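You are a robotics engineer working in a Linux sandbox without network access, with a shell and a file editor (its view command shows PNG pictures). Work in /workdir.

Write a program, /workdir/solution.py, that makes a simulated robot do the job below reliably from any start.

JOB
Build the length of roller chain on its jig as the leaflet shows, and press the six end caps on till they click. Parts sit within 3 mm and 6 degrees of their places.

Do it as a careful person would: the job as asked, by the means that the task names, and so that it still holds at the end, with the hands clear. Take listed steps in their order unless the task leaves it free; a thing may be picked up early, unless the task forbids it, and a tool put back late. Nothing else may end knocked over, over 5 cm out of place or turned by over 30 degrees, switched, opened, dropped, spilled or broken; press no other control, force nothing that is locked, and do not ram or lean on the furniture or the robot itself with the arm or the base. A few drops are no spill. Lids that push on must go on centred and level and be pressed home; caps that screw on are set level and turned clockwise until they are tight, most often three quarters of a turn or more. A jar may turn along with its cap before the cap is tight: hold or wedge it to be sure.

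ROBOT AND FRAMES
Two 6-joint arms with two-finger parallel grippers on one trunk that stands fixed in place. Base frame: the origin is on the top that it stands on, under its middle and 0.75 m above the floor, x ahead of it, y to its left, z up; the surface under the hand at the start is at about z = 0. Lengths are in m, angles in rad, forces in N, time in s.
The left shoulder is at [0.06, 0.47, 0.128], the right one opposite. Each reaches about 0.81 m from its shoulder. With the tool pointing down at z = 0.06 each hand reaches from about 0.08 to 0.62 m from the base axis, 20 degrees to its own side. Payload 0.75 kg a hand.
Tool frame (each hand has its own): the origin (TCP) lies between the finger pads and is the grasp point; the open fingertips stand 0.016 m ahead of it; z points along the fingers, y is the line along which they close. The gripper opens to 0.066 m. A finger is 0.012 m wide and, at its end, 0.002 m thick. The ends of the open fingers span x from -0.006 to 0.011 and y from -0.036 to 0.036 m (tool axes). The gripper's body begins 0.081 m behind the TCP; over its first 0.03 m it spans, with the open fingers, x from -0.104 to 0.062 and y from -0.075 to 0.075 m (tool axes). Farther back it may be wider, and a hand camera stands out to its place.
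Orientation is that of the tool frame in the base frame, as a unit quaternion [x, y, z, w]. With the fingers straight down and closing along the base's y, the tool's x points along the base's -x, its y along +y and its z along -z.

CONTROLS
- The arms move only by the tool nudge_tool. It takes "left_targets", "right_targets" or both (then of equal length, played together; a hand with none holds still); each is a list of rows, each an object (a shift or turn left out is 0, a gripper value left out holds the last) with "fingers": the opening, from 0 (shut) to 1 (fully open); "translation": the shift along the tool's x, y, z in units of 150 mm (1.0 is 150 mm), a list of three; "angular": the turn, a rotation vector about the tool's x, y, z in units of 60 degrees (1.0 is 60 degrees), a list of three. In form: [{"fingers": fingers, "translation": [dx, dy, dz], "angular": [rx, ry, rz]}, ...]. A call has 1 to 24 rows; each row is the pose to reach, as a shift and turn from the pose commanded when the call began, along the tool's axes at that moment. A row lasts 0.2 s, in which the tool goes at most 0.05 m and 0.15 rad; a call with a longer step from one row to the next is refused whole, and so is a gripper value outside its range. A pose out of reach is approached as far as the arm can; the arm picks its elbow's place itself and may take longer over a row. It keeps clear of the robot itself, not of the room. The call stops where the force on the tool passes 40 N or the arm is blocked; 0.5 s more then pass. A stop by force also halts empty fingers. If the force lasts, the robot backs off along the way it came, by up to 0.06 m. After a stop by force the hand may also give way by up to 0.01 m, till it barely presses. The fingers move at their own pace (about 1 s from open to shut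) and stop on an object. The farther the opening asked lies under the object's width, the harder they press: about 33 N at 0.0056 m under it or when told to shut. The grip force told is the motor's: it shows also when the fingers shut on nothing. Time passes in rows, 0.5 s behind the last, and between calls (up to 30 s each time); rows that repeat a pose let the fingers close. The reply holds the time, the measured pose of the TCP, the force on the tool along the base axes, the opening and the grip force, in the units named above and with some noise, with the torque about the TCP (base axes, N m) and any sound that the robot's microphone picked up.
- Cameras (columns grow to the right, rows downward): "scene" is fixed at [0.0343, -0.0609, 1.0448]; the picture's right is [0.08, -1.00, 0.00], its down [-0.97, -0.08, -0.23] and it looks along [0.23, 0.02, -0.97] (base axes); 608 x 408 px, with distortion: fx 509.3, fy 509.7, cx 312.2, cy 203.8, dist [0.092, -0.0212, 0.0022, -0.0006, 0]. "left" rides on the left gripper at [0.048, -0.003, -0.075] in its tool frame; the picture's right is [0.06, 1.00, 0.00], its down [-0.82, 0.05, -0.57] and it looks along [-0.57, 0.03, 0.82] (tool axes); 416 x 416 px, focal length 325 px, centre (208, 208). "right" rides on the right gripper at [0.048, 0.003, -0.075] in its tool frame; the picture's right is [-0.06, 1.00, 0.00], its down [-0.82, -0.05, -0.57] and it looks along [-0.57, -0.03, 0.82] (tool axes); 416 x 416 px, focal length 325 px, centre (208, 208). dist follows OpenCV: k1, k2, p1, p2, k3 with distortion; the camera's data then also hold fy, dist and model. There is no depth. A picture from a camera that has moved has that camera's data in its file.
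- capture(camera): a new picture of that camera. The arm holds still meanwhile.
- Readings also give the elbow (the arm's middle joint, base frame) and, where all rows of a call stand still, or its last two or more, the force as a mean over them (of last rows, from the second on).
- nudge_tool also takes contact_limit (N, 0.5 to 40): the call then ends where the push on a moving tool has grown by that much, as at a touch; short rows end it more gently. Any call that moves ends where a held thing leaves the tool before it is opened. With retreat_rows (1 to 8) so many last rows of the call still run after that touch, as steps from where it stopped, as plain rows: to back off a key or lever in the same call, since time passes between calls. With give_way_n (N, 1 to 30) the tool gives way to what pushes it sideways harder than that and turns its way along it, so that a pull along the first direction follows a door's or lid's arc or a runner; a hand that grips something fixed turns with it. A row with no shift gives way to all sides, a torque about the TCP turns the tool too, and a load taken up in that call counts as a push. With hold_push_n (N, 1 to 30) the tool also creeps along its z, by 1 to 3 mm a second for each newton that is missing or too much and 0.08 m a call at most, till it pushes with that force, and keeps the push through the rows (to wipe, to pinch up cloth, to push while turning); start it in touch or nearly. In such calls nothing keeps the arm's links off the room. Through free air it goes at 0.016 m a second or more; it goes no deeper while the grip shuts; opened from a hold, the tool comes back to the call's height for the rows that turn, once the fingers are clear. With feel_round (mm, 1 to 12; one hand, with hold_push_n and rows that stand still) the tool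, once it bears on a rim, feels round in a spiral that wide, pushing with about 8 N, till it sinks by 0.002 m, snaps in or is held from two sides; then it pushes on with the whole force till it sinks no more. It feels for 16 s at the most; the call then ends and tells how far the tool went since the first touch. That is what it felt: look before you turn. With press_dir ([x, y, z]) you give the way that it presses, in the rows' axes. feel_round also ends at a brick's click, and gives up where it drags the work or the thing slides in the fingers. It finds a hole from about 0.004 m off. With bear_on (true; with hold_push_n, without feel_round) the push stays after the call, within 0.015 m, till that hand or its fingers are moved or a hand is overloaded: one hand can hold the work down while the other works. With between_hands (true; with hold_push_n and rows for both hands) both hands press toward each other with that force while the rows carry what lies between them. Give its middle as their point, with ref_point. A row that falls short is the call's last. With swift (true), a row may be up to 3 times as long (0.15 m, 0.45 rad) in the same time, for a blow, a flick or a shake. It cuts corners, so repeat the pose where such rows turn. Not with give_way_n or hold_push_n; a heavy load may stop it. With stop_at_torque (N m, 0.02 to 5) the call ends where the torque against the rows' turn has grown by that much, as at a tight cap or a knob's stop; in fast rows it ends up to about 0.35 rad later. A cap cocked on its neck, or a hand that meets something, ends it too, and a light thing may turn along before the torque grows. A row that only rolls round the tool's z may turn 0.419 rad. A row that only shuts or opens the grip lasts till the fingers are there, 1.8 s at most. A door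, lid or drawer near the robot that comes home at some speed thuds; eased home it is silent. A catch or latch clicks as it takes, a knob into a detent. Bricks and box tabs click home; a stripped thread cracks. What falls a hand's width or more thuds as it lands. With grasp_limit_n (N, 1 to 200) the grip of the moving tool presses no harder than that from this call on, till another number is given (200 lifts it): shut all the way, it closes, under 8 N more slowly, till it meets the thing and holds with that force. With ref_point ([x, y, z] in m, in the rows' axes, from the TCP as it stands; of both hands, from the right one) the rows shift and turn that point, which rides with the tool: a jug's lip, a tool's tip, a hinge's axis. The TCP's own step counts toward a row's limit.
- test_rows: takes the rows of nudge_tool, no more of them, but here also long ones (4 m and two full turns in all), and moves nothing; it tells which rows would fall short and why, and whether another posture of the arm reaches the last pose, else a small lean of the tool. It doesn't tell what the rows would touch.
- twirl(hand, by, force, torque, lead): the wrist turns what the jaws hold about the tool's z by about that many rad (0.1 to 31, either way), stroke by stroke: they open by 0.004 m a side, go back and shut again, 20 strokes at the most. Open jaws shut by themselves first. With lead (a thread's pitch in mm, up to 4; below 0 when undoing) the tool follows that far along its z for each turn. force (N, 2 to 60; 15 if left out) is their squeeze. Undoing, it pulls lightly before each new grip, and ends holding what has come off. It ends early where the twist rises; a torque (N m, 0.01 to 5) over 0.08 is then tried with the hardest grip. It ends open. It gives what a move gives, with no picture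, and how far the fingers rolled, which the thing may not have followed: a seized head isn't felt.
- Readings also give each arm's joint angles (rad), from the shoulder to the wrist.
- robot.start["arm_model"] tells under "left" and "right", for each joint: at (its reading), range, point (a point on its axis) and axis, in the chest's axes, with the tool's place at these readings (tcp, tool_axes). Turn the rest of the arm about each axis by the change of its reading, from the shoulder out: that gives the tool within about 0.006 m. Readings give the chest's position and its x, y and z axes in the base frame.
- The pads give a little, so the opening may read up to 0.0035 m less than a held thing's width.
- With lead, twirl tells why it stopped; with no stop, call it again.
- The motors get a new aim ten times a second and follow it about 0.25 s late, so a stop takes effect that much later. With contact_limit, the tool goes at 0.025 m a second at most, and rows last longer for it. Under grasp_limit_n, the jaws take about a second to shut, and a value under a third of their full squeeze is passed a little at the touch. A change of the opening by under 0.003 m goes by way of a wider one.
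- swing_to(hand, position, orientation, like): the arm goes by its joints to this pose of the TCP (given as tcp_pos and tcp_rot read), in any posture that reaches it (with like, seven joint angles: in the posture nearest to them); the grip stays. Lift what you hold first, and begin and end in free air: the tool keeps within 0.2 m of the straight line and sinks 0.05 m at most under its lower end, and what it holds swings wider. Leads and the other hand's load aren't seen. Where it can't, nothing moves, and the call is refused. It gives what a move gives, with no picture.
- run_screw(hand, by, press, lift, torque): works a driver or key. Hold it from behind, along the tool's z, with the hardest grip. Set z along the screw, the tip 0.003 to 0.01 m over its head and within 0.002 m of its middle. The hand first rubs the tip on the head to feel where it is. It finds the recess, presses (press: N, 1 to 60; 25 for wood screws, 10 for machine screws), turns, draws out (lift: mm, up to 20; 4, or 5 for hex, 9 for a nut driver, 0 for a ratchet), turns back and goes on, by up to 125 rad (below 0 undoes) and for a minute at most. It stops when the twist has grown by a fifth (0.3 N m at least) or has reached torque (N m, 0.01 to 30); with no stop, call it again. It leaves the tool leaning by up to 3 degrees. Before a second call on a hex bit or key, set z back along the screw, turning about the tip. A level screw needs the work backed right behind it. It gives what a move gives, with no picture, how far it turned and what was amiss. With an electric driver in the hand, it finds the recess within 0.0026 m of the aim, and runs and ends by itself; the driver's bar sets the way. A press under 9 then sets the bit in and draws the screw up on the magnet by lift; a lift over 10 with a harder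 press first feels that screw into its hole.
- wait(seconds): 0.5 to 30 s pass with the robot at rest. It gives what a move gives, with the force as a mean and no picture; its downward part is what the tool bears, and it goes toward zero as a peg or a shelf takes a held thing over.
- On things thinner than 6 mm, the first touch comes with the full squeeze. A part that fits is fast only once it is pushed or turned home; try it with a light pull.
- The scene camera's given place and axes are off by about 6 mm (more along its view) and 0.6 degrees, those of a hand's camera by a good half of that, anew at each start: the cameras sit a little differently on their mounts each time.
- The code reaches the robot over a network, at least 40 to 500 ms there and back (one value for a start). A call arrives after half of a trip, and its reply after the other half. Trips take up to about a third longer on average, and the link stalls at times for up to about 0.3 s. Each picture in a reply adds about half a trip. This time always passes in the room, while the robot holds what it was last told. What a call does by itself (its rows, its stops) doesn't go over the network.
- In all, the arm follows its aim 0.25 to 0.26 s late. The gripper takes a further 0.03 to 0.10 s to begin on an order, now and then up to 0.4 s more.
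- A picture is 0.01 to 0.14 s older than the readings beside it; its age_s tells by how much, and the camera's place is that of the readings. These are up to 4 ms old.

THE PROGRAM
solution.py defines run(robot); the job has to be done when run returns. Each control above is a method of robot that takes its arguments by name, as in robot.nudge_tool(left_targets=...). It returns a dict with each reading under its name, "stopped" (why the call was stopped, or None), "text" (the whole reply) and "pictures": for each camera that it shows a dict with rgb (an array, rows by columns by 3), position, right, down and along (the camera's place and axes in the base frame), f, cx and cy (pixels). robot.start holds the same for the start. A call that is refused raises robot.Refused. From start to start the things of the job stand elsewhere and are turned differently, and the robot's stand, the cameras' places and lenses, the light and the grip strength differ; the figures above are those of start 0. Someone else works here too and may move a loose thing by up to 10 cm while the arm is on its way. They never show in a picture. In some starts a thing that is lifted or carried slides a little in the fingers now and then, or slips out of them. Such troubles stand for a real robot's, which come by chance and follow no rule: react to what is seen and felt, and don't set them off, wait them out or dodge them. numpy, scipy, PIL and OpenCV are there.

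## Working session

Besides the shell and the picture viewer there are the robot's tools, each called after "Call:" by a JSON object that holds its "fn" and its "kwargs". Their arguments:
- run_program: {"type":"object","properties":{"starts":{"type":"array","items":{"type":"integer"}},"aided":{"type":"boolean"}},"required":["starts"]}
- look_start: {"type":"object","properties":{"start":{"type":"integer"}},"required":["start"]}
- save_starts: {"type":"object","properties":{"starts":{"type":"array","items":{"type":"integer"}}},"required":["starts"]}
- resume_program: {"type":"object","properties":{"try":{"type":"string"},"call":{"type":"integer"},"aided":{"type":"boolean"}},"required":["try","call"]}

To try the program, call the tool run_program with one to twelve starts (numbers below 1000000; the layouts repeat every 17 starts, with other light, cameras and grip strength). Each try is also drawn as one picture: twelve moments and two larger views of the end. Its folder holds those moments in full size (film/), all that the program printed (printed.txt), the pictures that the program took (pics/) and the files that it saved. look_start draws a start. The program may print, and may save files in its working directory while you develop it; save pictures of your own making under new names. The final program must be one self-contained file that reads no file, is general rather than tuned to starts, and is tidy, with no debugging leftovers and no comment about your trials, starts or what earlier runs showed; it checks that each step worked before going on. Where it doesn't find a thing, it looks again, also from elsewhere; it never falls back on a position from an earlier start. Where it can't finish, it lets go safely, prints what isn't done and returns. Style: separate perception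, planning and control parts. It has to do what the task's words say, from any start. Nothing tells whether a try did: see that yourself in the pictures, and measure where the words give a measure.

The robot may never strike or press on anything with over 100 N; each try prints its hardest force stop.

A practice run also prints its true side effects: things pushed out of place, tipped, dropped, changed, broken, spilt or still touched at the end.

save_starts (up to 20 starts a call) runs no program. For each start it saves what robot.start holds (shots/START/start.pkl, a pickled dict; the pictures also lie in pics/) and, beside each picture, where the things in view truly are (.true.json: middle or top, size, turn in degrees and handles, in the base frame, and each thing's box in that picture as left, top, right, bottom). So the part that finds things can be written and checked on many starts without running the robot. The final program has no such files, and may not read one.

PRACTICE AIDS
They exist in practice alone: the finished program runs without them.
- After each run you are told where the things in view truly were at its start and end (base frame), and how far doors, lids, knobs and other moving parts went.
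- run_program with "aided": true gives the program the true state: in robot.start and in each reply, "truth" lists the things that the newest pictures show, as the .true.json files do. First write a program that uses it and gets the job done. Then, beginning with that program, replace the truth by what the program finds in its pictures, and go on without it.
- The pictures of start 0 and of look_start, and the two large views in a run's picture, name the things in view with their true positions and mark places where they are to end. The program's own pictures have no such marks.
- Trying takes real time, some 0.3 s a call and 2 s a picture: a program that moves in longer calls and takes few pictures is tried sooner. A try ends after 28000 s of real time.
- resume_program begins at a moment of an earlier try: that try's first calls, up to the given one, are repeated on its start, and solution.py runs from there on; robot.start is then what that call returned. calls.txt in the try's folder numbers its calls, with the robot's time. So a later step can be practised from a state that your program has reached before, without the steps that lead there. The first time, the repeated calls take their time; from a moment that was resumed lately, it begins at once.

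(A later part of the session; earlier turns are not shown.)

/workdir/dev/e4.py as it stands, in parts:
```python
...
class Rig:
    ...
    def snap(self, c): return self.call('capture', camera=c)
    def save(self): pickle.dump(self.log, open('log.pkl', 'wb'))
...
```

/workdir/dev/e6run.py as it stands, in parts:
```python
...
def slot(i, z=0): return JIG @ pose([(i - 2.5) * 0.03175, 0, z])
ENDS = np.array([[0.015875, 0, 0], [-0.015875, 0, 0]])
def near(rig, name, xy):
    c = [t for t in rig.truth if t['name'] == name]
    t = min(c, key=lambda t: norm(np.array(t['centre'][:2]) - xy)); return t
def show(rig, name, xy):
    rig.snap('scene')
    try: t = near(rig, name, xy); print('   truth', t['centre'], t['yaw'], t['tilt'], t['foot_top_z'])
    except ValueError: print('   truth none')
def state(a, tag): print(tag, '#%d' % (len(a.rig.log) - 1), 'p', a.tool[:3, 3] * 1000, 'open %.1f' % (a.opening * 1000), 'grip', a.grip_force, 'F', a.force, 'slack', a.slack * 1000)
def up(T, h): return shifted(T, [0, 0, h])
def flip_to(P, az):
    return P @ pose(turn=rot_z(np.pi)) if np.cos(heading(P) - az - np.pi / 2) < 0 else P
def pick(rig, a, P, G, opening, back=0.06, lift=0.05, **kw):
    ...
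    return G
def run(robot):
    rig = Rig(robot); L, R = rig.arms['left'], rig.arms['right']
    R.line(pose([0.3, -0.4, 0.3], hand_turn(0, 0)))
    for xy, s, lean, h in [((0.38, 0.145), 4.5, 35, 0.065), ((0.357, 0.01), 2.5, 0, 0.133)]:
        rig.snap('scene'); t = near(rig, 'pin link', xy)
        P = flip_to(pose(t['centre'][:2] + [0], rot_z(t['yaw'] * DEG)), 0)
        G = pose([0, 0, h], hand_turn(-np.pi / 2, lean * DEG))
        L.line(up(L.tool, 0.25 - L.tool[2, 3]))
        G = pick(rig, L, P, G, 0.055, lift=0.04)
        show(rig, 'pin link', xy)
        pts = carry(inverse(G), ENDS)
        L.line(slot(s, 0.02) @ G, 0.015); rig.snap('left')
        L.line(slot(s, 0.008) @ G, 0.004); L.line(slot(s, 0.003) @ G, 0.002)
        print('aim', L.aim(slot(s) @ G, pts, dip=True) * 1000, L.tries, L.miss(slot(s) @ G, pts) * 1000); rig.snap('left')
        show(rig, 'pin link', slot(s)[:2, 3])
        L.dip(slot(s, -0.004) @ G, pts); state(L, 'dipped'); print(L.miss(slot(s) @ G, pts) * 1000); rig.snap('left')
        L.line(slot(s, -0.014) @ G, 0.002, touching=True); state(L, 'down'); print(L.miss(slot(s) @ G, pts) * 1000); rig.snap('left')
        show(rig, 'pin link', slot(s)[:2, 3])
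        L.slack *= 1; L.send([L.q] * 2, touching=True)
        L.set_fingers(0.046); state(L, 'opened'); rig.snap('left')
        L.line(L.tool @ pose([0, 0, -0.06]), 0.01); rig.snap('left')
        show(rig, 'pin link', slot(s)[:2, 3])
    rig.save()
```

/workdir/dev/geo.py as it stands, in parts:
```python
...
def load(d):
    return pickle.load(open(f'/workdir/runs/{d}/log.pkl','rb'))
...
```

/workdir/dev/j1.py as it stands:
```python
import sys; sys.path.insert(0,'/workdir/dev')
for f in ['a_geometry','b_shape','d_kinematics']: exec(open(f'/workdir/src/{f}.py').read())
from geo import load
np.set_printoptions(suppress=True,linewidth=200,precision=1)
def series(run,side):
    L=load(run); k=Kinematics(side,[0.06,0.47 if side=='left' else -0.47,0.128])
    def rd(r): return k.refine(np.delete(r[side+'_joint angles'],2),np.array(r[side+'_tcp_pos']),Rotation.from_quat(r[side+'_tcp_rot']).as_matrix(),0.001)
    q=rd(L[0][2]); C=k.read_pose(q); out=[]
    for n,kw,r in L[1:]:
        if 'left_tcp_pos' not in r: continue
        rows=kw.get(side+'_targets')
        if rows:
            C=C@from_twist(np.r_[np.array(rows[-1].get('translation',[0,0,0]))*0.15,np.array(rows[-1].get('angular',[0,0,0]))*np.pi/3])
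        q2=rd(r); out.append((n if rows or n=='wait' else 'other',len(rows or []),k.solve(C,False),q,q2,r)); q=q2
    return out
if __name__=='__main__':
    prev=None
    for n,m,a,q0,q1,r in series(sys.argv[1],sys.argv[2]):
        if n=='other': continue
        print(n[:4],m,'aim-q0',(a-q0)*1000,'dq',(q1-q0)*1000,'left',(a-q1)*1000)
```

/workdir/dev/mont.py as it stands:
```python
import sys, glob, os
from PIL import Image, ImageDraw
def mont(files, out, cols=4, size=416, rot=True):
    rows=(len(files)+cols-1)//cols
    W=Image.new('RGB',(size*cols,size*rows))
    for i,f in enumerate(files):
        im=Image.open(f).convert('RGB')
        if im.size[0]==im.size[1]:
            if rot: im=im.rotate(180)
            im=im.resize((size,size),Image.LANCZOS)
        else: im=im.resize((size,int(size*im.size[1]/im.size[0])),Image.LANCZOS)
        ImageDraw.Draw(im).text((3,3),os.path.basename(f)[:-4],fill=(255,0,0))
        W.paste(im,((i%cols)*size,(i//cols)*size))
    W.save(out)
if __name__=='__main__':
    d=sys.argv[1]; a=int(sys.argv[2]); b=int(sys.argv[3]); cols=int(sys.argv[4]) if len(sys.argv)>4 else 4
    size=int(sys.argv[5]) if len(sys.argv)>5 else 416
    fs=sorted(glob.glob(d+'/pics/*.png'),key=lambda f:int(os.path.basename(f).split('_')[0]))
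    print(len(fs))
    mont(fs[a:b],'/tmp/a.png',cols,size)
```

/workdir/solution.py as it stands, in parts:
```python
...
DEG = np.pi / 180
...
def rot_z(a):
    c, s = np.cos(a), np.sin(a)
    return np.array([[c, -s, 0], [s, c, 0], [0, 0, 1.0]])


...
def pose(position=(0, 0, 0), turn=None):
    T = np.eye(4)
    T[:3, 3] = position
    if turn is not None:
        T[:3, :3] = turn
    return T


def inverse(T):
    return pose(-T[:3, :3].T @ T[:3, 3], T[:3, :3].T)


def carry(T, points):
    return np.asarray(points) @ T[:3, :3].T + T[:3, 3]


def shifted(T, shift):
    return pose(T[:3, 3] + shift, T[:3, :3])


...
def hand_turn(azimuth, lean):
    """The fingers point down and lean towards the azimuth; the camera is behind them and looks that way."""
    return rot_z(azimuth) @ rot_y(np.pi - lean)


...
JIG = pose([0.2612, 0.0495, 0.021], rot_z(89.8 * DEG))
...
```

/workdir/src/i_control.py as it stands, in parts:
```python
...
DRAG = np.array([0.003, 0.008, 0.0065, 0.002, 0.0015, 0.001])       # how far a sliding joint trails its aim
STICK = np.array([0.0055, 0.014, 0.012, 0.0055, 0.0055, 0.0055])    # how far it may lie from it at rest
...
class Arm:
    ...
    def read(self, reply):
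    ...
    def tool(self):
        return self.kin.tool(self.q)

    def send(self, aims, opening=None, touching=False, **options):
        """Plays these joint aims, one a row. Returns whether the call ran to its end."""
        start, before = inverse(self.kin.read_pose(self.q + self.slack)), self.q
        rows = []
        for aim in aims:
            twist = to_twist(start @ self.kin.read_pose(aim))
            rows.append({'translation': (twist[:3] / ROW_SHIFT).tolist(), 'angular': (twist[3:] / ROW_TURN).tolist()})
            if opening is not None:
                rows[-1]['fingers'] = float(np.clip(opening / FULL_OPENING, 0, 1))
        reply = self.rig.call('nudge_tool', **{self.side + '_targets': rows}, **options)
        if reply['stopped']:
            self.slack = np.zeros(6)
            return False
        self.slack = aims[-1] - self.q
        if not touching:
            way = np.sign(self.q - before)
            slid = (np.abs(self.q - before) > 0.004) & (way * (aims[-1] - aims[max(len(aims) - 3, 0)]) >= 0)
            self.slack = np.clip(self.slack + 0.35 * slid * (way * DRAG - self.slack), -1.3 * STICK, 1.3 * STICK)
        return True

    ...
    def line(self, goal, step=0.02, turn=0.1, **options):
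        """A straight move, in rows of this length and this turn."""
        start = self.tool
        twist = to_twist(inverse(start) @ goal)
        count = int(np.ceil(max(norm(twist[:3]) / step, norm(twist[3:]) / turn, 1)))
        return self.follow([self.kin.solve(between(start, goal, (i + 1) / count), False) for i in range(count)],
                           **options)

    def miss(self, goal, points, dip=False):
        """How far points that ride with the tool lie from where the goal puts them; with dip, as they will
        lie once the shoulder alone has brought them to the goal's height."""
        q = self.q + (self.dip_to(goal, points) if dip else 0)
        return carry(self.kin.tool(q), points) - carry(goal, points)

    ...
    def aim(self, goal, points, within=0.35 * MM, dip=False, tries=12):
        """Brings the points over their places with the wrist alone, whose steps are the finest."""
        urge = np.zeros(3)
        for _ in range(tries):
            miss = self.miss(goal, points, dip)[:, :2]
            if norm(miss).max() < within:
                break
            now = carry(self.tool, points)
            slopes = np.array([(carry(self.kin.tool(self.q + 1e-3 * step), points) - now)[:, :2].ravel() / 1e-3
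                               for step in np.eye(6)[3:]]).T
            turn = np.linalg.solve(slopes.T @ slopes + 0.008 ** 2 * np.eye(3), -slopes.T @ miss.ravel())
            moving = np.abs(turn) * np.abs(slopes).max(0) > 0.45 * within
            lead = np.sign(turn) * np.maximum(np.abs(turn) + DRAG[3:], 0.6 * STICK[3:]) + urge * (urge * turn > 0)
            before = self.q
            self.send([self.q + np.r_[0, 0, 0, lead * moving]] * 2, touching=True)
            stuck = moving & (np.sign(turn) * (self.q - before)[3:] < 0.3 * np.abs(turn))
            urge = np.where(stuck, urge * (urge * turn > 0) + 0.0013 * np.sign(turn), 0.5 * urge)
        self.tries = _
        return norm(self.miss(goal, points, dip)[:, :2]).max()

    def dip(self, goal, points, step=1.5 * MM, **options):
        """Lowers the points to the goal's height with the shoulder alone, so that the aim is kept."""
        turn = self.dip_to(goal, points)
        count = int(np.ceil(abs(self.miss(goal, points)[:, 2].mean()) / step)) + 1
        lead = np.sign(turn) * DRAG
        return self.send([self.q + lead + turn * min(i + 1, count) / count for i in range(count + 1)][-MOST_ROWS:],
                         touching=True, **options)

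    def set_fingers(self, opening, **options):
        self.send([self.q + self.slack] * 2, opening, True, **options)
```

View /tmp/a.png

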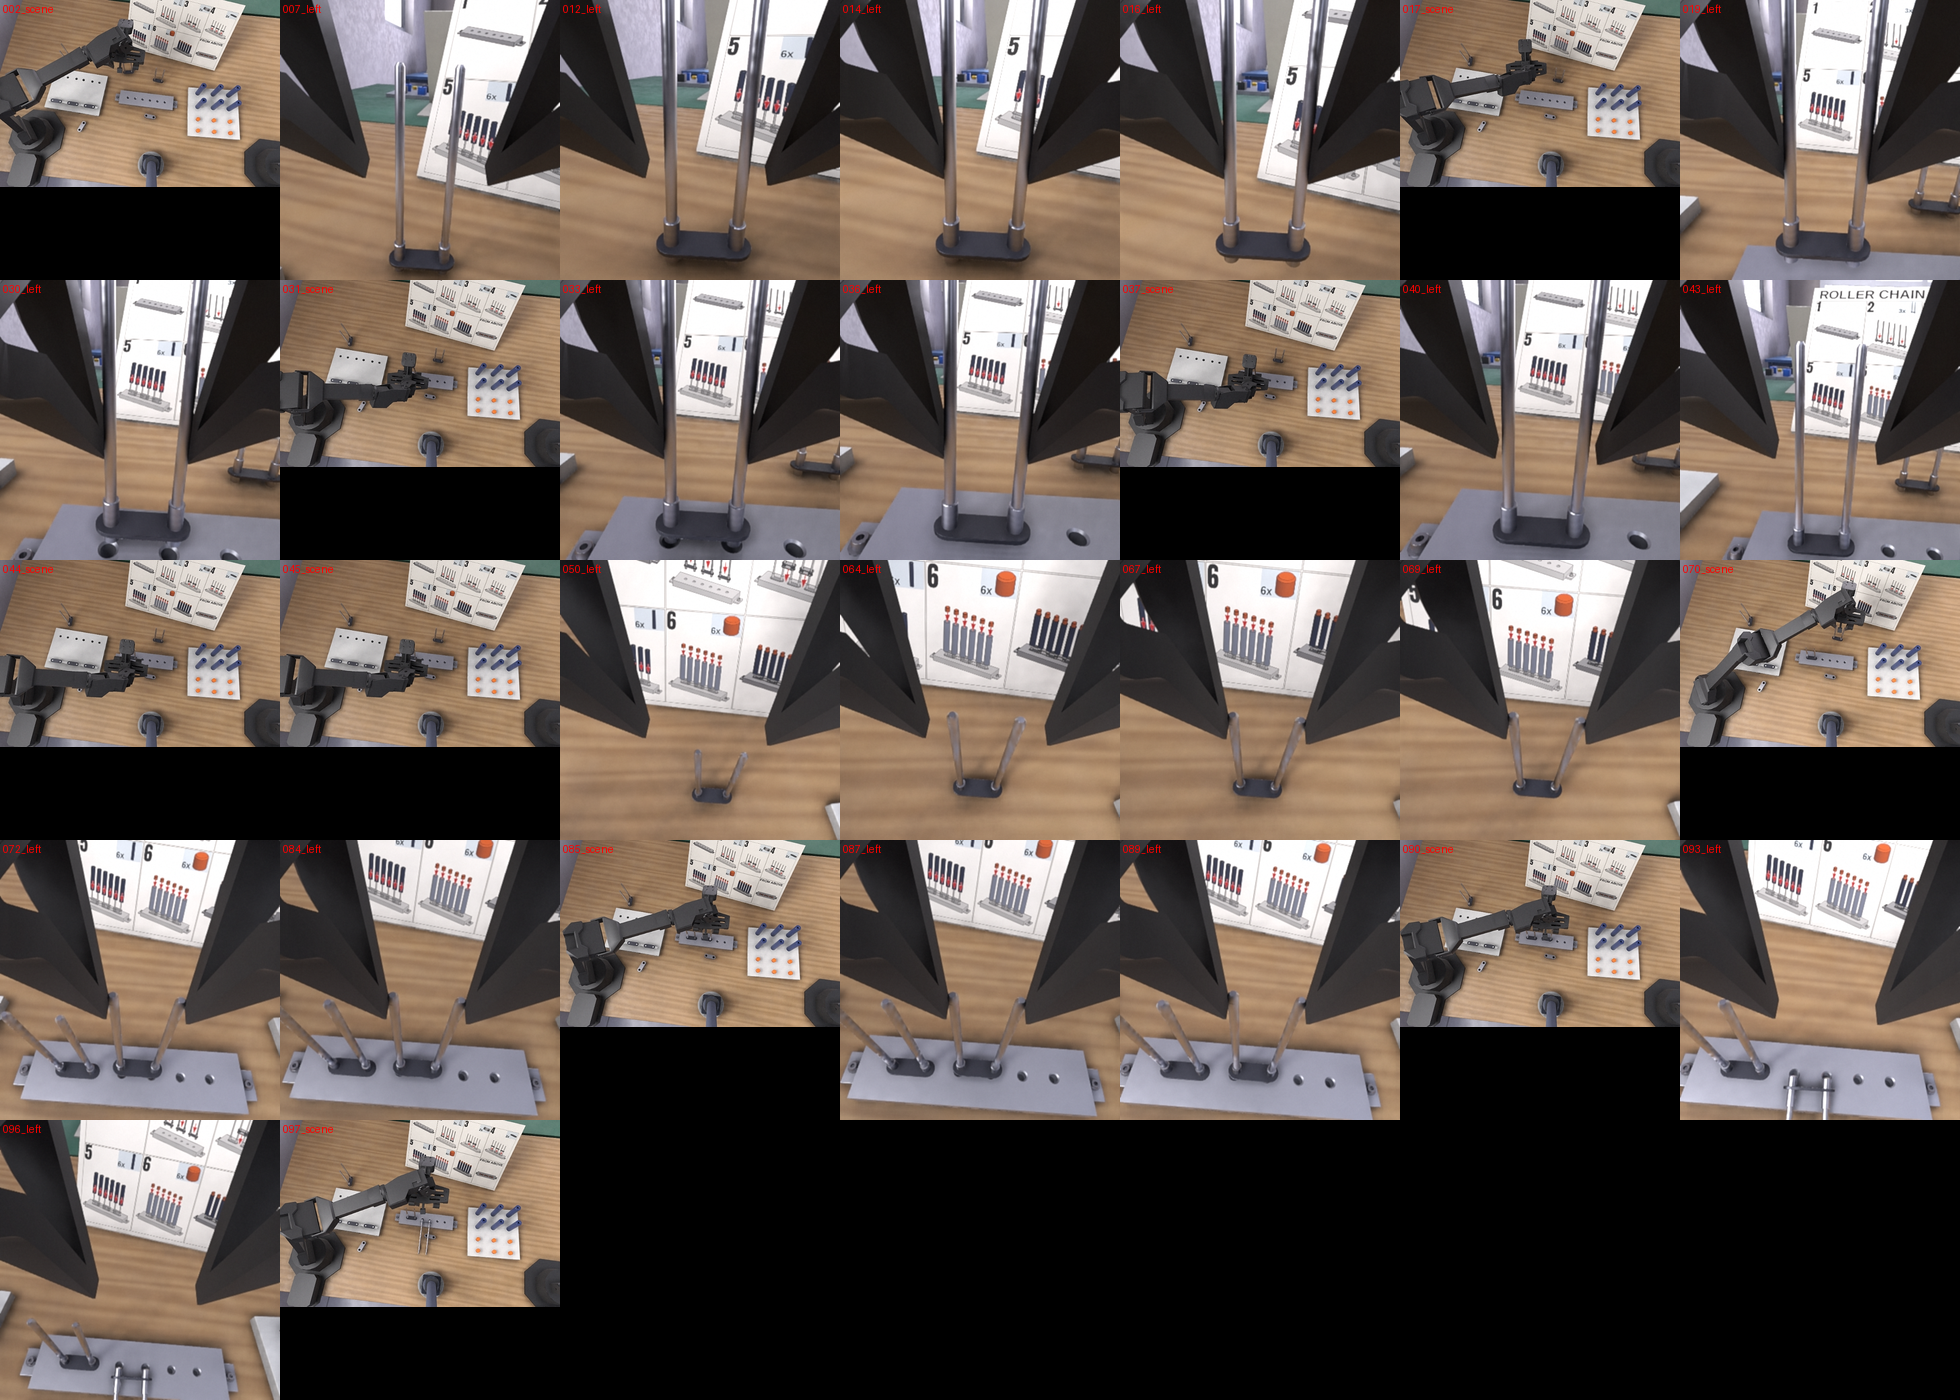

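```bash
cd /workdir; python3 - <<'E'
import sys; sys.path.insert(0,'dev')
from j1 import *
L=load('009_start10')
for i,(n,m,a,q0,q1,r) in enumerate(series('009_start10','left')):
    if i>24 and n!='other': print(i,n[:4],m,r['left_tcp_pos'],'q',np.round(q1,2).tolist(),'left',(a-q1)*1000,r['left_ft_force'],r['stopped'])
E
```

```text
25 nudg 3 [0.3508, 0.0182, 0.2131] q [1.0, 0.87, 0.23, 0.0, 2.03, 0.91] left [ 10.6  48.4 -33.4   0.3 -27.4  -6.9] [-2.4, 2.8, 0.4] None
26 nudg 9 [0.3539, 0.0131, 0.1361] q [1.0, 0.72, 0.77, 0.0, 1.64, 0.9] left [ 14.1  47.  -74.3  -1.9  -3.6  -1.1] [13.7, -19.9, 4.0] None
27 nudg 4 [0.3546, 0.0086, 0.1437] q [1.0, 0.72, 0.75, 0.0, 1.64, 0.9] left [ 13.9  61.9 -64.2  -3.8 -17.8  -0.2] [-9.4, 14.0, -4.3] None
28 nudg 2 [0.3532, 0.0065, 0.1451] q [1.0, 0.72, 0.74, 0.01, 1.64, 0.9] left [  6.8  42.  -52.2  -2.4 -15.9  -1.8] [5.5, -10.3, 0.4] None
29 nudg 2 [0.3528, 0.0085, 0.1455] q [1.0, 0.72, 0.74, 0.01, 1.65, 0.9] left [  7.7  40.8 -53.   -5.2 -21.2  -2.8] [-2.9, 5.5, -6.4] None
30 nudg 2 [0.3528, 0.0085, 0.1464] q [1.0, 0.72, 0.74, 0.01, 1.65, 0.9] left [  7.   41.1 -52.1  -4.6 -25.2  -2.2] [-3.8, 5.3, -5.1] None
31 nudg 2 [0.3546, 0.0067, 0.1483] q [1.0, 0.72, 0.73, 0.01, 1.64, 0.9] left [  7.1  41.3 -49.4  -3.7 -15.7  -2. ] [10.8, -17.9, 4.2] None
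32 nudg 2 [0.3532, 0.009, 0.1502] q [1.0, 0.72, 0.73, 0.01, 1.66, 0.9] left [  7.5  41.3 -48.7  -3.1 -25.5  -2. ] [-5.2, 6.2, -5.5] None
33 nudg 2 [0.354, 0.0075, 0.153] q [1.0, 0.72, 0.72, 0.01, 1.66, 0.9] left [  7.   40.  -43.7  -3.8 -24.4  -2.2] [1.3, -1.8, -2.4] None
34 nudg 2 [0.354, 0.0084, 0.1552] q [1.0, 0.72, 0.72, 0.01, 1.67, 0.9] left [  7.9  41.  -47.4  -5.5 -22.5  -1.7] [-4.5, 6.6, -5.2] None
35 nudg 2 [0.354, 0.0073, 0.1563] q [1.0, 0.72, 0.71, 0.02, 1.67, 0.9] left [  9.   38.9 -47.4  -4.9 -20.5  -2.7] [7.3, -12.8, 1.8] None
36 nudg 2 [0.3544, 0.0076, 0.1566] q [1.0, 0.72, 0.71, 0.02, 1.67, 0.9] left [  7.8  40.2 -52.1  -4.5 -15.2  -1.8] [0.4, -1.0, -3.2] None
37 nudg 2 [0.3545, 0.0077, 0.1572] q [1.0, 0.72, 0.71, 0.02, 1.67, 0.9] left [  8.   40.5 -50.7  -4.5 -16.3  -1.7] [3.7, -6.6, -0.2] None
38 nudg 3 [0.3537, 0.0087, 0.1809] q [1.0, 0.78, 0.51, 0.0, 1.83, 0.9] left [ 12.8  66.5 -68.7  -8.  -13.1   0.1] [-10.2, 16.6, -7.8] None
39 nudg 8 [0.2574, 0.047, 0.1984] q [1.13, 0.35, 1.2, 0.01, 1.55, 1.13] left [  6.7  17.    6.7  -2.  -53.4  -3.3] [6.8, -15.3, 3.3] None
40 nudg 5 [0.26, 0.0479, 0.1885] q [1.12, 0.35, 1.23, 0.01, 1.52, 1.12] left [  5.9  28.5   8.3  -4.2 -58.1   0.9] [3.8, -8.4, 3.3] None
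41 nudg 5 [0.2586, 0.0469, 0.1827] q [1.13, 0.34, 1.25, 0.01, 1.49, 1.13] left [  9.3  31.2   3.9  -3.7 -53.6  -0.7] [5.7, -8.4, 2.7] None
42 nudg 2 [0.2595, 0.0465, 0.1823] q [1.13, 0.34, 1.25, 0.01, 1.49, 1.13] left [  6.6  28.5  -5.   -1.1 -49.1  -1.8] [4.4, -9.4, 1.0] None
43 nudg 2 [0.2595, 0.0462, 0.1811] q [1.13, 0.34, 1.26, 0.01, 1.48, 1.13] left [  5.8  28.2  -7.1   2.  -42.1  -1.3] [6.0, -11.9, 3.4] None
44 nudg 2 [0.2593, 0.0468, 0.1791] q [1.13, 0.34, 1.27, 0.01, 1.48, 1.13] left [  6.6  28.5 -10.1   2.2 -39.9  -1.9] [6.5, -12.7, 2.9] None
45 nudg 2 [0.2577, 0.0475, 0.179] q [1.13, 0.34, 1.27, 0.02, 1.48, 1.13] left [  6.3  29.6  -5.3  -1.6 -49.2  -2.9] [3.4, -7.3, 1.0] None
46 nudg 2 [0.2589, 0.0467, 0.1792] q [1.13, 0.34, 1.27, 0.01, 1.47, 1.13] left [  7.   29.2  -4.   -6.4 -49.1  -1.5] [5.1, -11.2, 3.4] None
47 nudg 2 [0.2588, 0.0468, 0.1792] q [1.13, 0.34, 1.27, 0.01, 1.48, 1.13] left [  6.1  28.5  -3.5  -3.3 -46.6  -2. ] [5.2, -10.8, 1.6] None
48 nudg 2 [0.2585, 0.0472, 0.1781] q [1.13, 0.34, 1.27, 0.01, 1.47, 1.13] left [  6.   29.   -7.8  -3.3 -43.1  -2. ] [5.9, -11.7, 2.9] None
49 nudg 5 [0.2588, 0.0467, 0.1773] q [1.13, 0.34, 1.28, 0.01, 1.47, 1.13] left [  6.3  48.  -11.   -3.6 -42.   -1.8] [-0.5, 1.0, 0.8] None
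50 nudg 8 [0.2603, 0.0461, 0.1767] q [1.13, 0.33, 1.3, 0.01, 1.43, 1.13] left [  7.5  66.5  -2.3  -0.3 -40.1  -1.9] [4.0, -7.5, 16.0] None
51 nudg 2 [0.2598, 0.0466, 0.1768] q [1.13, 0.32, 1.31, 0.01, 1.42, 1.13] left [  6.   33.7 -10.3  -4.1 -46.6  -1.8] [3.4, -6.5, 1.1] None
52 nudg 2 [0.2599, 0.0467, 0.1771] q [1.13, 0.32, 1.31, 0.01, 1.42, 1.13] left [  6.2  34.1 -10.2  -4.  -46.9  -1.7] [1.7, -2.7, -1.1] None
53 nudg 7 [0.2583, 0.0529, 0.2382] q [1.12, 0.3, 1.14, 0.01, 1.61, 1.13] left [  3.7  16.8   2.4  -2.9 -52.8  -0.2] [-0.8, 1.4, -5.7] None
```

```bash
cd /workdir; python3 - <<'E'
import re
s=open('src/i_control.py').read()
s=s.replace("""            way = np.sign(self.q - before)
            slid = (np.abs(self.q - before) > 0.004) & (way * (aims[-1] - aims[max(len(aims) - 3, 0)]) >= 0)
            self.slack = np.clip(self.slack + 0.35 * slid * (way * DRAG - self.slack), -1.3 * STICK, 1.3 * STICK)
""","""            way, last = np.sign(self.q - before), aims[-1] - aims[max(len(aims) - 3, 0)]
            slid = (np.abs(self.q - before) > 0.0025) & (way * last >= 0)
            self.slack = np.clip(self.slack + 0.45 * slid * (way * DRAG - self.slack), -1.2 * STICK, 1.2 * STICK)
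""")
s=s.replace("self.send([self.q + np.r_[0, 0, 0, lead * moving]] * 2, touching=True)","self.send([self.q + np.r_[0, 0, 0, lead * moving]] * 2)")
open('src/i_control.py','w').write(s)
s=open('dev/e6run.py').read()
s=s[:s.index('def run(')]
open('dev/e6lib.py','w').write(s)
E
cat > dev/e7run.py <<'E'
def insert(rig, a, S, G, name, pts0, depth, dip=0.005):
    """S: pose of the part when it first touches"""
    pts = carry(inverse(G), pts0)
    a.line(up(S, 0.02) @ G, 0.015); rig.snap(a.side)
    a.line(up(S, 0.008) @ G, 0.004); a.line(up(S, 0.002) @ G, 0.002)
    print('aim', a.aim(S @ G, pts, dip=True) * 1000, a.tries, a.miss(S @ G, pts)[0] * 1000); rig.snap(a.side)
    show(rig, name, S[:2, 3])
    a.dip(up(S, -dip) @ G, pts); state(a, 'dipped'); print(a.miss(S @ G, pts)[0] * 1000); rig.snap(a.side)
    a.line(up(S, -depth) @ G, 0.002 if depth < 0.02 else 0.005, touching=True); state(a, 'down'); print(a.miss(S @ G, pts)[0] * 1000); rig.snap(a.side)
    show(rig, name, S[:2, 3])
    a.send([a.q] * 2, touching=True)
    a.set_fingers(a.opening + 0.008); state(a, 'opened'); rig.snap(a.side)
def look(rig, a):
    for y, lean, az, z in [(0.08, 0, 0, 0.2), (0.02, 40, 0, 0.18), (0.06, 30, -50, 0.19)]:
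        a.line(pose([0.25, y, z], hand_turn(az * DEG, lean * DEG)), opening=0.066); rig.snap(a.side)
def run(robot):
    rig = Rig(robot); L, R = rig.arms['left'], rig.arms['right']
    R.line(pose([0.3, -0.4, 0.3], hand_turn(0, 0)))
    for xy, s, az in [((0.38, 0.145), 4.5, 0), ((0.357, 0.01), 0.5, 0), ((0.397, 0.409), 2.5, -90)]:
        L.line(pose([0.28, xy[1] * 0.8 + 0.05, 0.24], hand_turn(az * DEG, 0.6)), 0.03)
        rig.snap('scene'); rig.snap('left'); t = near(rig, 'pin link', xy)
        P = flip_to(pose(t['centre'][:2] + [0], rot_z(t['yaw'] * DEG)), az * DEG)
        G = pose([0, 0, 0.06], hand_turn(-np.pi / 2, 35 * DEG))
        G = pick(rig, L, P, G, 0.055, lift=0.04)
        L.line(shifted(slot(s, 0.03), [0.06, 0, 0.15]) @ G, 0.02) if s != 4.5 else None
        L.line(slot(s, 0.17) @ G, 0.02) if s != 4.5 else None
        insert(rig, L, slot(s), G, 'pin link', ENDS, 0.013)
        L.line(L.tool @ pose([0, 0, -0.06]), 0.01); L.line(up(L.tool, 0.22 - L.tool[2, 3]))
        show(rig, 'pin link', slot(s)[:2, 3])
    look(rig, L)
    rig.save()
E
cat src/a_*.py src/d_*.py src/i_*.py dev/e4.py dev/e6lib.py dev/e7run.py > solution.py
```

```text
(no output)
```

Call:
{"fn": "run_program", "kwargs": {"starts": [10], "aided": true}}

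```text
start 10: the program ran to its end; ended at 179 s after 138 calls; force stops 0; side effects: none; picture: runs/010_start10/film.png
truly, at the start (base frame, m): pin link middle [0.38, 0.145, 0.073], turned -80.0 degrees; outer plate middle [0.206, 0.423, 0.025], turned -92.0 degrees; pin link middle [0.357, 0.01, 0.073], turned 84.0 degrees; outer plate middle [0.203, 0.353, 0.025], turned -92.0 degrees; pin link middle [0.397, 0.409, 0.073], turned -178.0 degrees; outer plate middle [0.2, 0.283, 0.025], turned -92.0 degrees; inner link middle [0.115, 0.301, 0.007], turned -21.0 degrees; inner link middle [0.192, 0.026, 0.007], turned 85.0 degrees; conveyor roller middle [0.26, -0.17, 0.07], turned -87.0 degrees; conveyor roller middle [0.264, -0.234, 0.07], turned -87.0 degrees; conveyor roller middle [0.267, -0.299, 0.07], turned -87.0 degrees; conveyor roller middle [0.32, -0.166, 0.07], turned -87.0 degrees; conveyor roller middle [0.323, -0.231, 0.07], turned -87.0 degrees; conveyor roller middle [0.327, -0.296, 0.07], turned -87.0 degrees; end cap middle [0.158, -0.176, 0.023], turned -87.0 degrees; end cap middle [0.162, -0.241, 0.023], turned -87.0 degrees
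truly, at the end (base frame, m): pin link middle [0.26, 0.114, 0.084], turned -90.0 degrees; pin link middle [0.26, -0.014, 0.084], turned 90.0 degrees; pin link middle [0.26, 0.05, 0.084], turned -90.0 degrees; inner link middle [0.115, 0.301, 0.007], turned -21.0 degrees; inner link middle [0.192, 0.026, 0.007], turned 85.0 degrees; conveyor roller middle [0.26, -0.17, 0.07], turned -87.0 degrees; conveyor roller middle [0.264, -0.234, 0.07], turned -87.0 degrees; conveyor roller middle [0.267, -0.299, 0.07], turned -87.0 degrees; conveyor roller middle [0.32, -0.166, 0.07], turned -87.0 degrees; conveyor roller middle [0.323, -0.231, 0.07], turned -87.0 degrees; conveyor roller middle [0.327, -0.296, 0.07], turned -87.0 degrees; end cap middle [0.158, -0.176, 0.023], turned -87.0 degrees; end cap middle [0.162, -0.241, 0.023], turned -87.0 degrees; end cap middle [0.166, -0.305, 0.023], turned -87.0 degrees; end cap middle [0.205, -0.173, 0.023], turned -87.0 degrees; end cap middle [0.209, -0.238, 0.023], turned -87.0 degrees
2.74  1.16 -1.07]
lifted #14 p [380.06 145.7   94.73] open 36.0 grip 33.0 F [ 0.7 -0.5 -6.6] slack [ -0.68 -13.57  -6.29  -3.42   3.26   3.11]
aim 0.1991200022323859 11 [ 0.14 -1.02  3.  ]
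   truth [0.262, 0.112, 0.097] -90.0 0 [0.024, 0.17]
dipped #34 p [260.79 112.85  78.43] open 36.0 grip 33.4 F [-2.5  3.5  4.8] slack [-0.87 12.86  0.3  -1.27  1.33  7.3 ]
[-0.68  0.35 -2.99]
down #36 p [260.6  113.28  71.47] open 36.0 grip 33.5 F [-2.9 -0.2 12.7] slack [-4.08 14.55  6.11  0.7  -8.18  0.87]
[ -0.48   0.12 -10.12]
   truth [0.261, 0.113, 0.084] -90.0 1 [0.011, 0.157]
opened #40 p [260.92 113.42  71.65] open 44.0 grip 0.1 F [ 1.  -4.2  0.3] slack [-0.27  0.18 -0.86  3.66 -0.29 -8.08]
   truth [0.26, 0.113, 0.084] -90.0 0 [0.011, 0.156]
aim 0.32881510383061735 1
gripped #55 p [357.1   10.26  59.63] open 36.0 grip 33.4 F [-2.   4.4  0.5] slack [ 0.58 -0.23  0.38  1.02 -0.09 -1.61]
lifted #57 p [357.14  11.31  91.29] open 36.0 grip 33.6 F [-0.3 -0.6 -6.7] slack [  1.34 -15.55  -8.9    2.18   3.25  -4.12]
aim 0.24861502766213076 8 [ 0.01 -1.    3.63]
   truth [0.262, -0.015, 0.097] 84.0 0 [0.024, 0.169]
dipped #75 p [261.2  -14.36  80.23] open 35.9 grip 33.0 F [-1.9  7.4  6. ] slack [-3.31 17.96 -5.35 10.93  2.19 -5.2 ]
[ 0.29  0.09 -0.33]
down #77 p [263.75 -15.98  79.42] open 36.0 grip 33.4 F [-0.6 -5.2 16.1] slack [ -1.75  21.96  14.88  17.36 -11.63  20.98]
[ 4.32 -1.72 -1.18]
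   truth [0.266, -0.017, 0.092] 82.0 4 [0.019, 0.166]
opened #81 p [264.63 -16.15  79.86] open 44.0 grip 0.2 F [ 0.5 -2.8  0.6] slack [ 0.12  0.43 -1.46  6.27  2.27 -4.29]
   truth [0.246, -0.015, 0.086] 90.0 12 [0.013, 0.159]
aim 0.34348711632328766 3
gripped #98 p [396.91 408.69  60.41] open 35.9 grip 32.8 F [ 1.6  0.4 -0.6] slack [ 0.18  0.49 -0.31 -5.22 -4.34 -0.02]
lifted #100 p [394.86 409.14  96.8 ] open 35.9 grip 33.3 F [ 1.2 -1.  -6.8] slack [ -3.62 -11.48  -8.36   0.89   0.36   3.45]
aim 0.4551293300705104 11 [ 0.2  -0.8   5.12]
   truth [0.26, 0.049, 0.1] -90.0 1 [0.027, 0.173]
dipped #122 p [262.43  50.54  79.07] open 35.9 grip 33.3 F [-1.6  1.5  1.7] slack [ 2.47 15.48 -1.35 -2.58  2.    4.77]
[ 0.31  1.51 -2.17]
down #124 p [262.45  50.19  70.24] open 35.9 grip 33.5 F [-0.8  0.7  3.5] slack [ 6.07 12.1   7.77 -6.1  -4.91  5.8 ]
[  0.78   0.72 -11.12]
   truth [0.261, 0.05, 0.084] -90.0 0 [0.011, 0.156]
opened #128 p [262.75  50.36  70.56] open 43.9 grip 0.0 F [ 0.9 -3.7 -1.6] slack [ 0.06  0.37 -0.18  1.86 -0.93 -2.05]
   truth [0.26, 0.05, 0.084] -90.0 0 [0.011, 0.156]
```

```bash
cd /workdir; ls runs/010_start10/pics/*.png | wc -l;  python3 - <<'E'
import sys,glob,os; sys.path.insert(0,'dev')
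from mont import mont
fs=sorted(glob.glob('runs/010_start10/pics/*left.png'),key=lambda f:int(os.path.basename(f).split('_')[0]))
mont(fs[12:24]+fs[-3:],'/tmp/a.png',5,380)
E
```

```text
48
```

View /tmp/a.png

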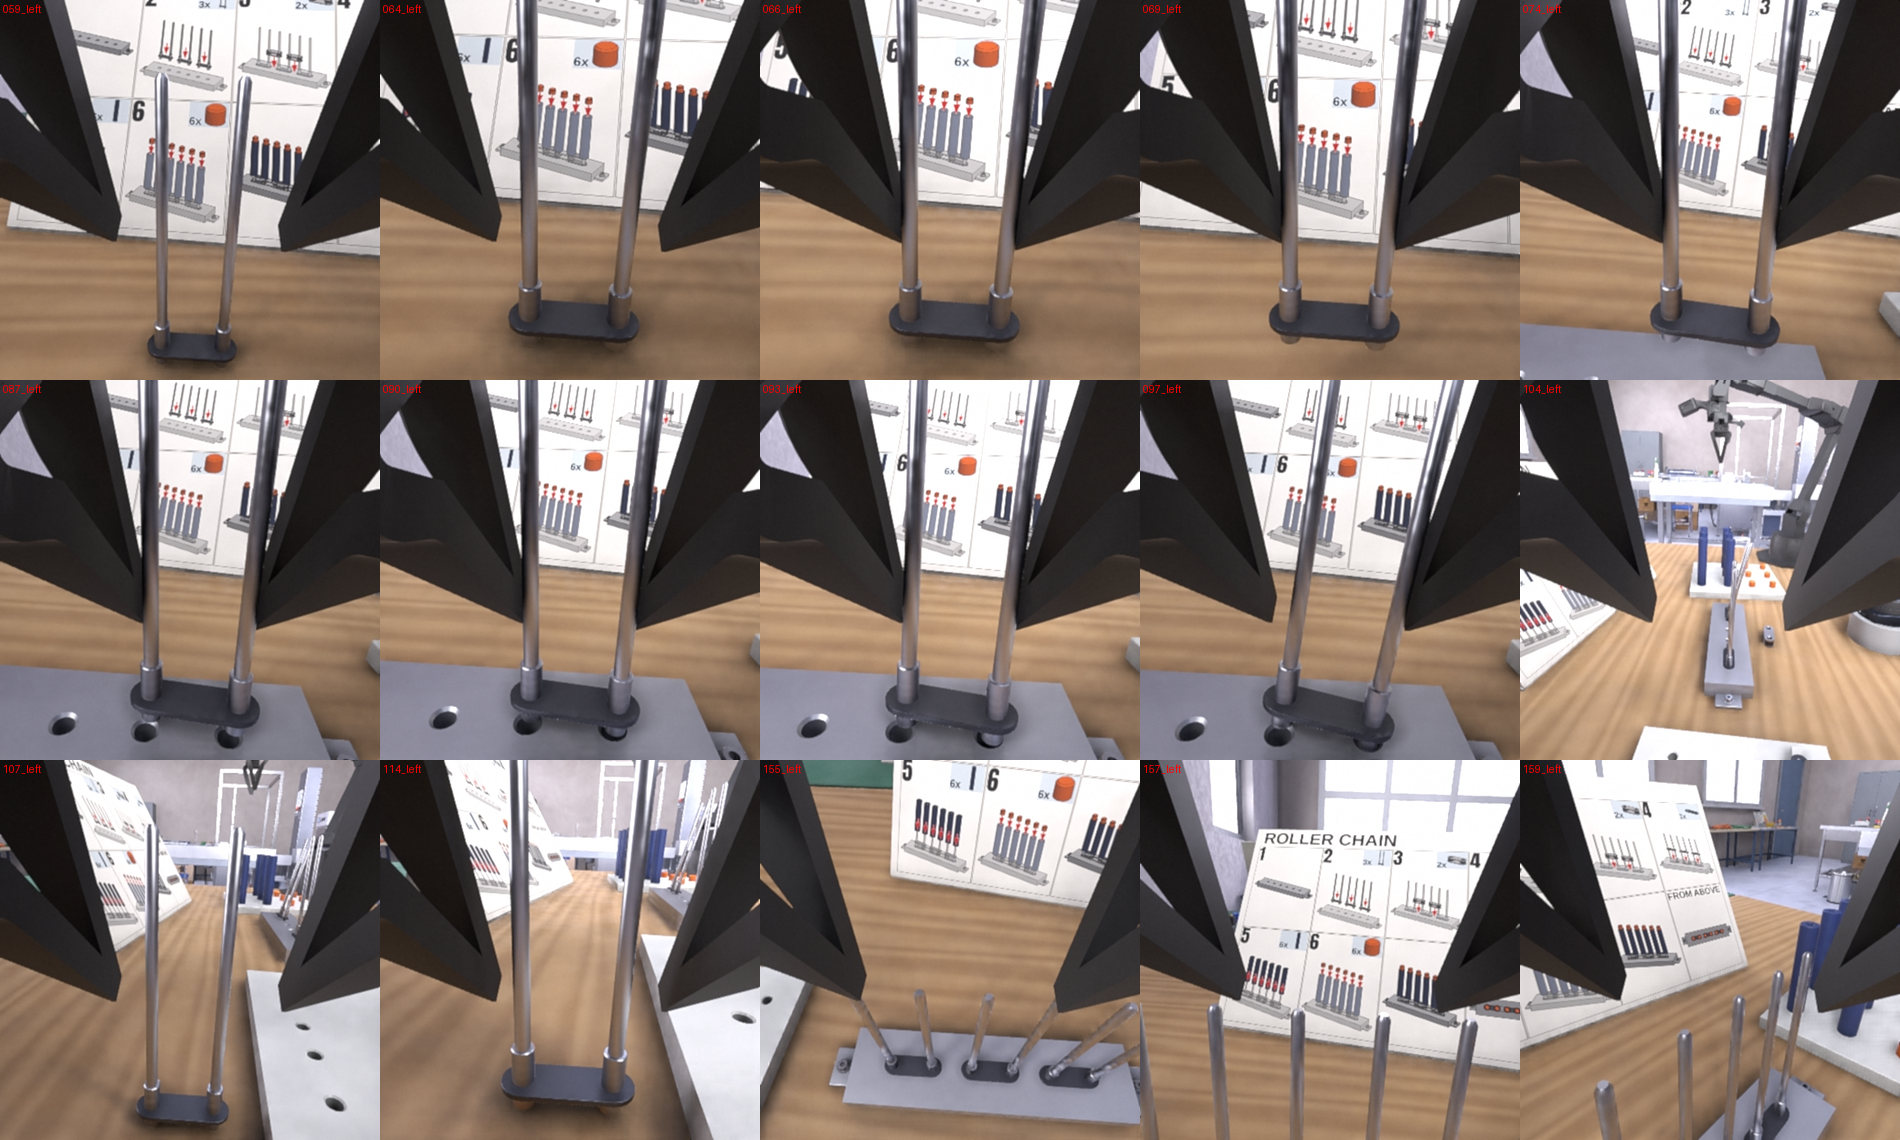

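```bash
cd /workdir; python3 - <<'E'
s=open('dev/e7run.py').read()
open('dev/e6lib.py','a').write(s[:s.index('def run(')])
E
cat > dev/e8run.py <<'E'
def run(robot):
    rig = Rig(robot); L, R = rig.arms['left'], rig.arms['right']
    global JIG; JIG = shifted(JIG, [-0.001, 0, 0])
    for name, xy, s, az, lean, zc, depth in [('inner link', (0.192, 0.026), 1.5, 0, 30, 0.007, 0.085), ('inner link', (0.115, 0.301), 3.5, -111, 10, 0.007, 0.05),
                                       ('outer plate', (0.2, 0.283), 4.5, 0, 40, 0.001, 0.095), ('outer plate', (0.203, 0.353), 2.5, 0, 20, 0.001, 0.05), ('outer plate', (0.206, 0.423), 0.5, 0, 30, 0.001, 0.075)]:
        L.line(up(L.tool, 0.22 - L.tool[2, 3]))
        L.line(pose([xy[0] + 0.03, xy[1], 0.22], hand_turn(az * DEG, 0.3)), 0.03, opening=0.066)
        rig.snap('scene'); rig.snap('left'); t = near(rig, name, xy)
        P = flip_to(pose(t['centre'][:2] + [t['foot_top_z'][0]], rot_z(t['yaw'] * DEG)), az * DEG)
        G = pose([0, 0, zc], hand_turn(-np.pi / 2, lean * DEG)) @ pose([-0.002, 0, -0.0125 if zc > 0.005 else -0.011])
        G = pick(rig, L, P, G, 0.058, lift=0.04)
        L.line(up(L.tool, 0.2 - L.tool[2, 3]))
        insert(rig, L, slot(s, 0.135), G, name, ENDS, depth, 0.007)
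        L.line(L.tool @ pose([0, 0, -0.06]), 0.01); rig.snap('left')
        show(rig, name, slot(s)[:2, 3])
    L.line(up(L.tool, 0.22 - L.tool[2, 3]))
    look(rig, L)
    rig.save()
E
cat src/a_*.py src/d_*.py src/i_*.py dev/e4.py dev/e6lib.py dev/e8run.py > solution.py; tail -3 runs/010_start10/calls.txt
```

```text
136 175.3 s capture
137 178.2 s nudge_tool
138 178.5 s capture
```

Call:
{"fn": "resume_program", "kwargs": {"try": "010_start10", "call": 138, "aided": true}}

```text
start 10: the program crashed; ended at 386 s after 158 calls; force stops 1, the hardest at 46 N; side effects: none; picture: runs/011_start10/film.png
truly, at the start (base frame, m): pin link middle [0.38, 0.145, 0.073], turned -80.0 degrees; outer plate middle [0.206, 0.423, 0.025], turned -92.0 degrees; pin link middle [0.357, 0.01, 0.073], turned 84.0 degrees; outer plate middle [0.203, 0.353, 0.025], turned -92.0 degrees; pin link middle [0.397, 0.409, 0.073], turned -178.0 degrees; outer plate middle [0.2, 0.283, 0.025], turned -92.0 degrees; inner link middle [0.115, 0.301, 0.007], turned -21.0 degrees; inner link middle [0.192, 0.026, 0.007], turned 85.0 degrees; conveyor roller middle [0.26, -0.17, 0.07], turned -87.0 degrees; conveyor roller middle [0.264, -0.234, 0.07], turned -87.0 degrees; conveyor roller middle [0.267, -0.299, 0.07], turned -87.0 degrees; conveyor roller middle [0.32, -0.166, 0.07], turned -87.0 degrees; conveyor roller middle [0.323, -0.231, 0.07], turned -87.0 degrees; conveyor roller middle [0.327, -0.296, 0.07], turned -87.0 degrees; end cap middle [0.158, -0.176, 0.023], turned -87.0 degrees; end cap middle [0.162, -0.241, 0.023], turned -87.0 degrees
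truly, at the end (base frame, m): pin link middle [0.255, 0.325, 0.021], turned -6.0 degrees; outer plate middle [0.206, 0.487, 0.025], turned -95.0 degrees; pin link middle [0.202, 0.274, 0.015], turned -168.0 degrees; outer plate middle [0.201, 0.417, 0.025], turned -94.0 degrees; pin link middle [0.239, 0.429, 0.038], turned 167.0 degrees; outer plate middle [0.261, 0.38, 0.024], turned -2.0 degrees; inner link middle [0.26, 0.371, 0.03], turned -8.0 degrees; inner link middle [0.226, 0.389, 0.04], turned 143.0 degrees; conveyor roller middle [0.26, -0.17, 0.07], turned -87.0 degrees; conveyor roller middle [0.264, -0.234, 0.07], turned -87.0 degrees; conveyor roller middle [0.267, -0.299, 0.07], turned -87.0 degrees; conveyor roller middle [0.32, -0.166, 0.07], turned -87.0 degrees; conveyor roller middle [0.323, -0.231, 0.07], turned -87.0 degrees; conveyor roller middle [0.327, -0.296, 0.07], turned -87.0 degrees; end cap middle [0.158, -0.176, 0.023], turned -87.0 degrees; end cap middle [0.162, -0.241, 0.023], turned -87.0 degrees
ar: 1, the hardest at 46 N'] {'stops so far': '1, the hardest at 46 N'}
   >> 144 None ['stops so far: 1, the hardest at 46 N'] {'stops so far': '1, the hardest at 46 N'}
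opened #144 p [260.05  47.88 140.76] open 0.0 grip 0.0 F [ 1.4 -4.4  2. ] slack [-0.24  1.08 -2.02  3.49  1.57 -2.36]
   >> 146 None ['stops so far: 1, the hardest at 46 N'] {'stops so far': '1, the hardest at 46 N'}
   truth [0.252, 0.111, 0.081] -91.0 7 [0.077, 0.086]
   >> 149 None ['stops so far: 1, the hardest at 46 N'] {'stops so far': '1, the hardest at 46 N'}
   >> 150 None ['stops so far: 1, the hardest at 46 N'] {'stops so far': '1, the hardest at 46 N'}
   >> 153 None ['stops so far: 1, the hardest at 46 N'] {'stops so far': '1, the hardest at 46 N'}
   >> 154 None ['stops so far: 1, the hardest at 46 N'] {'stops so far': '1, the hardest at 46 N'}
   >> 156 None ['stops so far: 1, the hardest at 46 N'] {'stops so far': '1, the hardest at 46 N'}
   >> 157 None ['stops so far: 1, the hardest at 46 N'] {'stops so far': '1, the hardest at 46 N'}
Traceback (most recent call last):
  File "solution.py", line 380, in run
    G = pick(rig, L, P, G, 0.058, lift=0.04)
  File "solution.py", line 349, in pick
    a.line(T @ pose([0, 0, -0.006]), 0.01); a.line(T, 0.003)
                                            ~~~~~~^^^^^^^^^^
  File "solution.py", line 262, in line
    return self.follow([self.kin.solve(between(start, goal, (i + 1) / count), False) for i in range(count)],
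           ~~~~~~~~~~~^^^^^^^^^^^^^^^^^^^^^^^^^^^^^^^^^^^^^^^^^^^^^^^^^^^^^^^^^^^^^^^^^^^^^^^^^^^^^^^^^^^^^^
  File "solution.py", line 253, in follow
    if not self.send(aims + aims[-1:], opening, touching, **options):
           ~~~~~~~~~^^^^^^^^^^^^^^^^^^^^^^^^^^^^^^^^^^^^^^^^^^^^^^^^
  File "solution.py", line 233, in send
    reply = self.rig.call('nudge_tool', **{self.side + '_targets': rows}, **options)
  File "solution.py", line 320, in call
    rep = getattr(self.robot, name)(**kw)
Refused: row 1 steps farther than a row can; nothing moved
```

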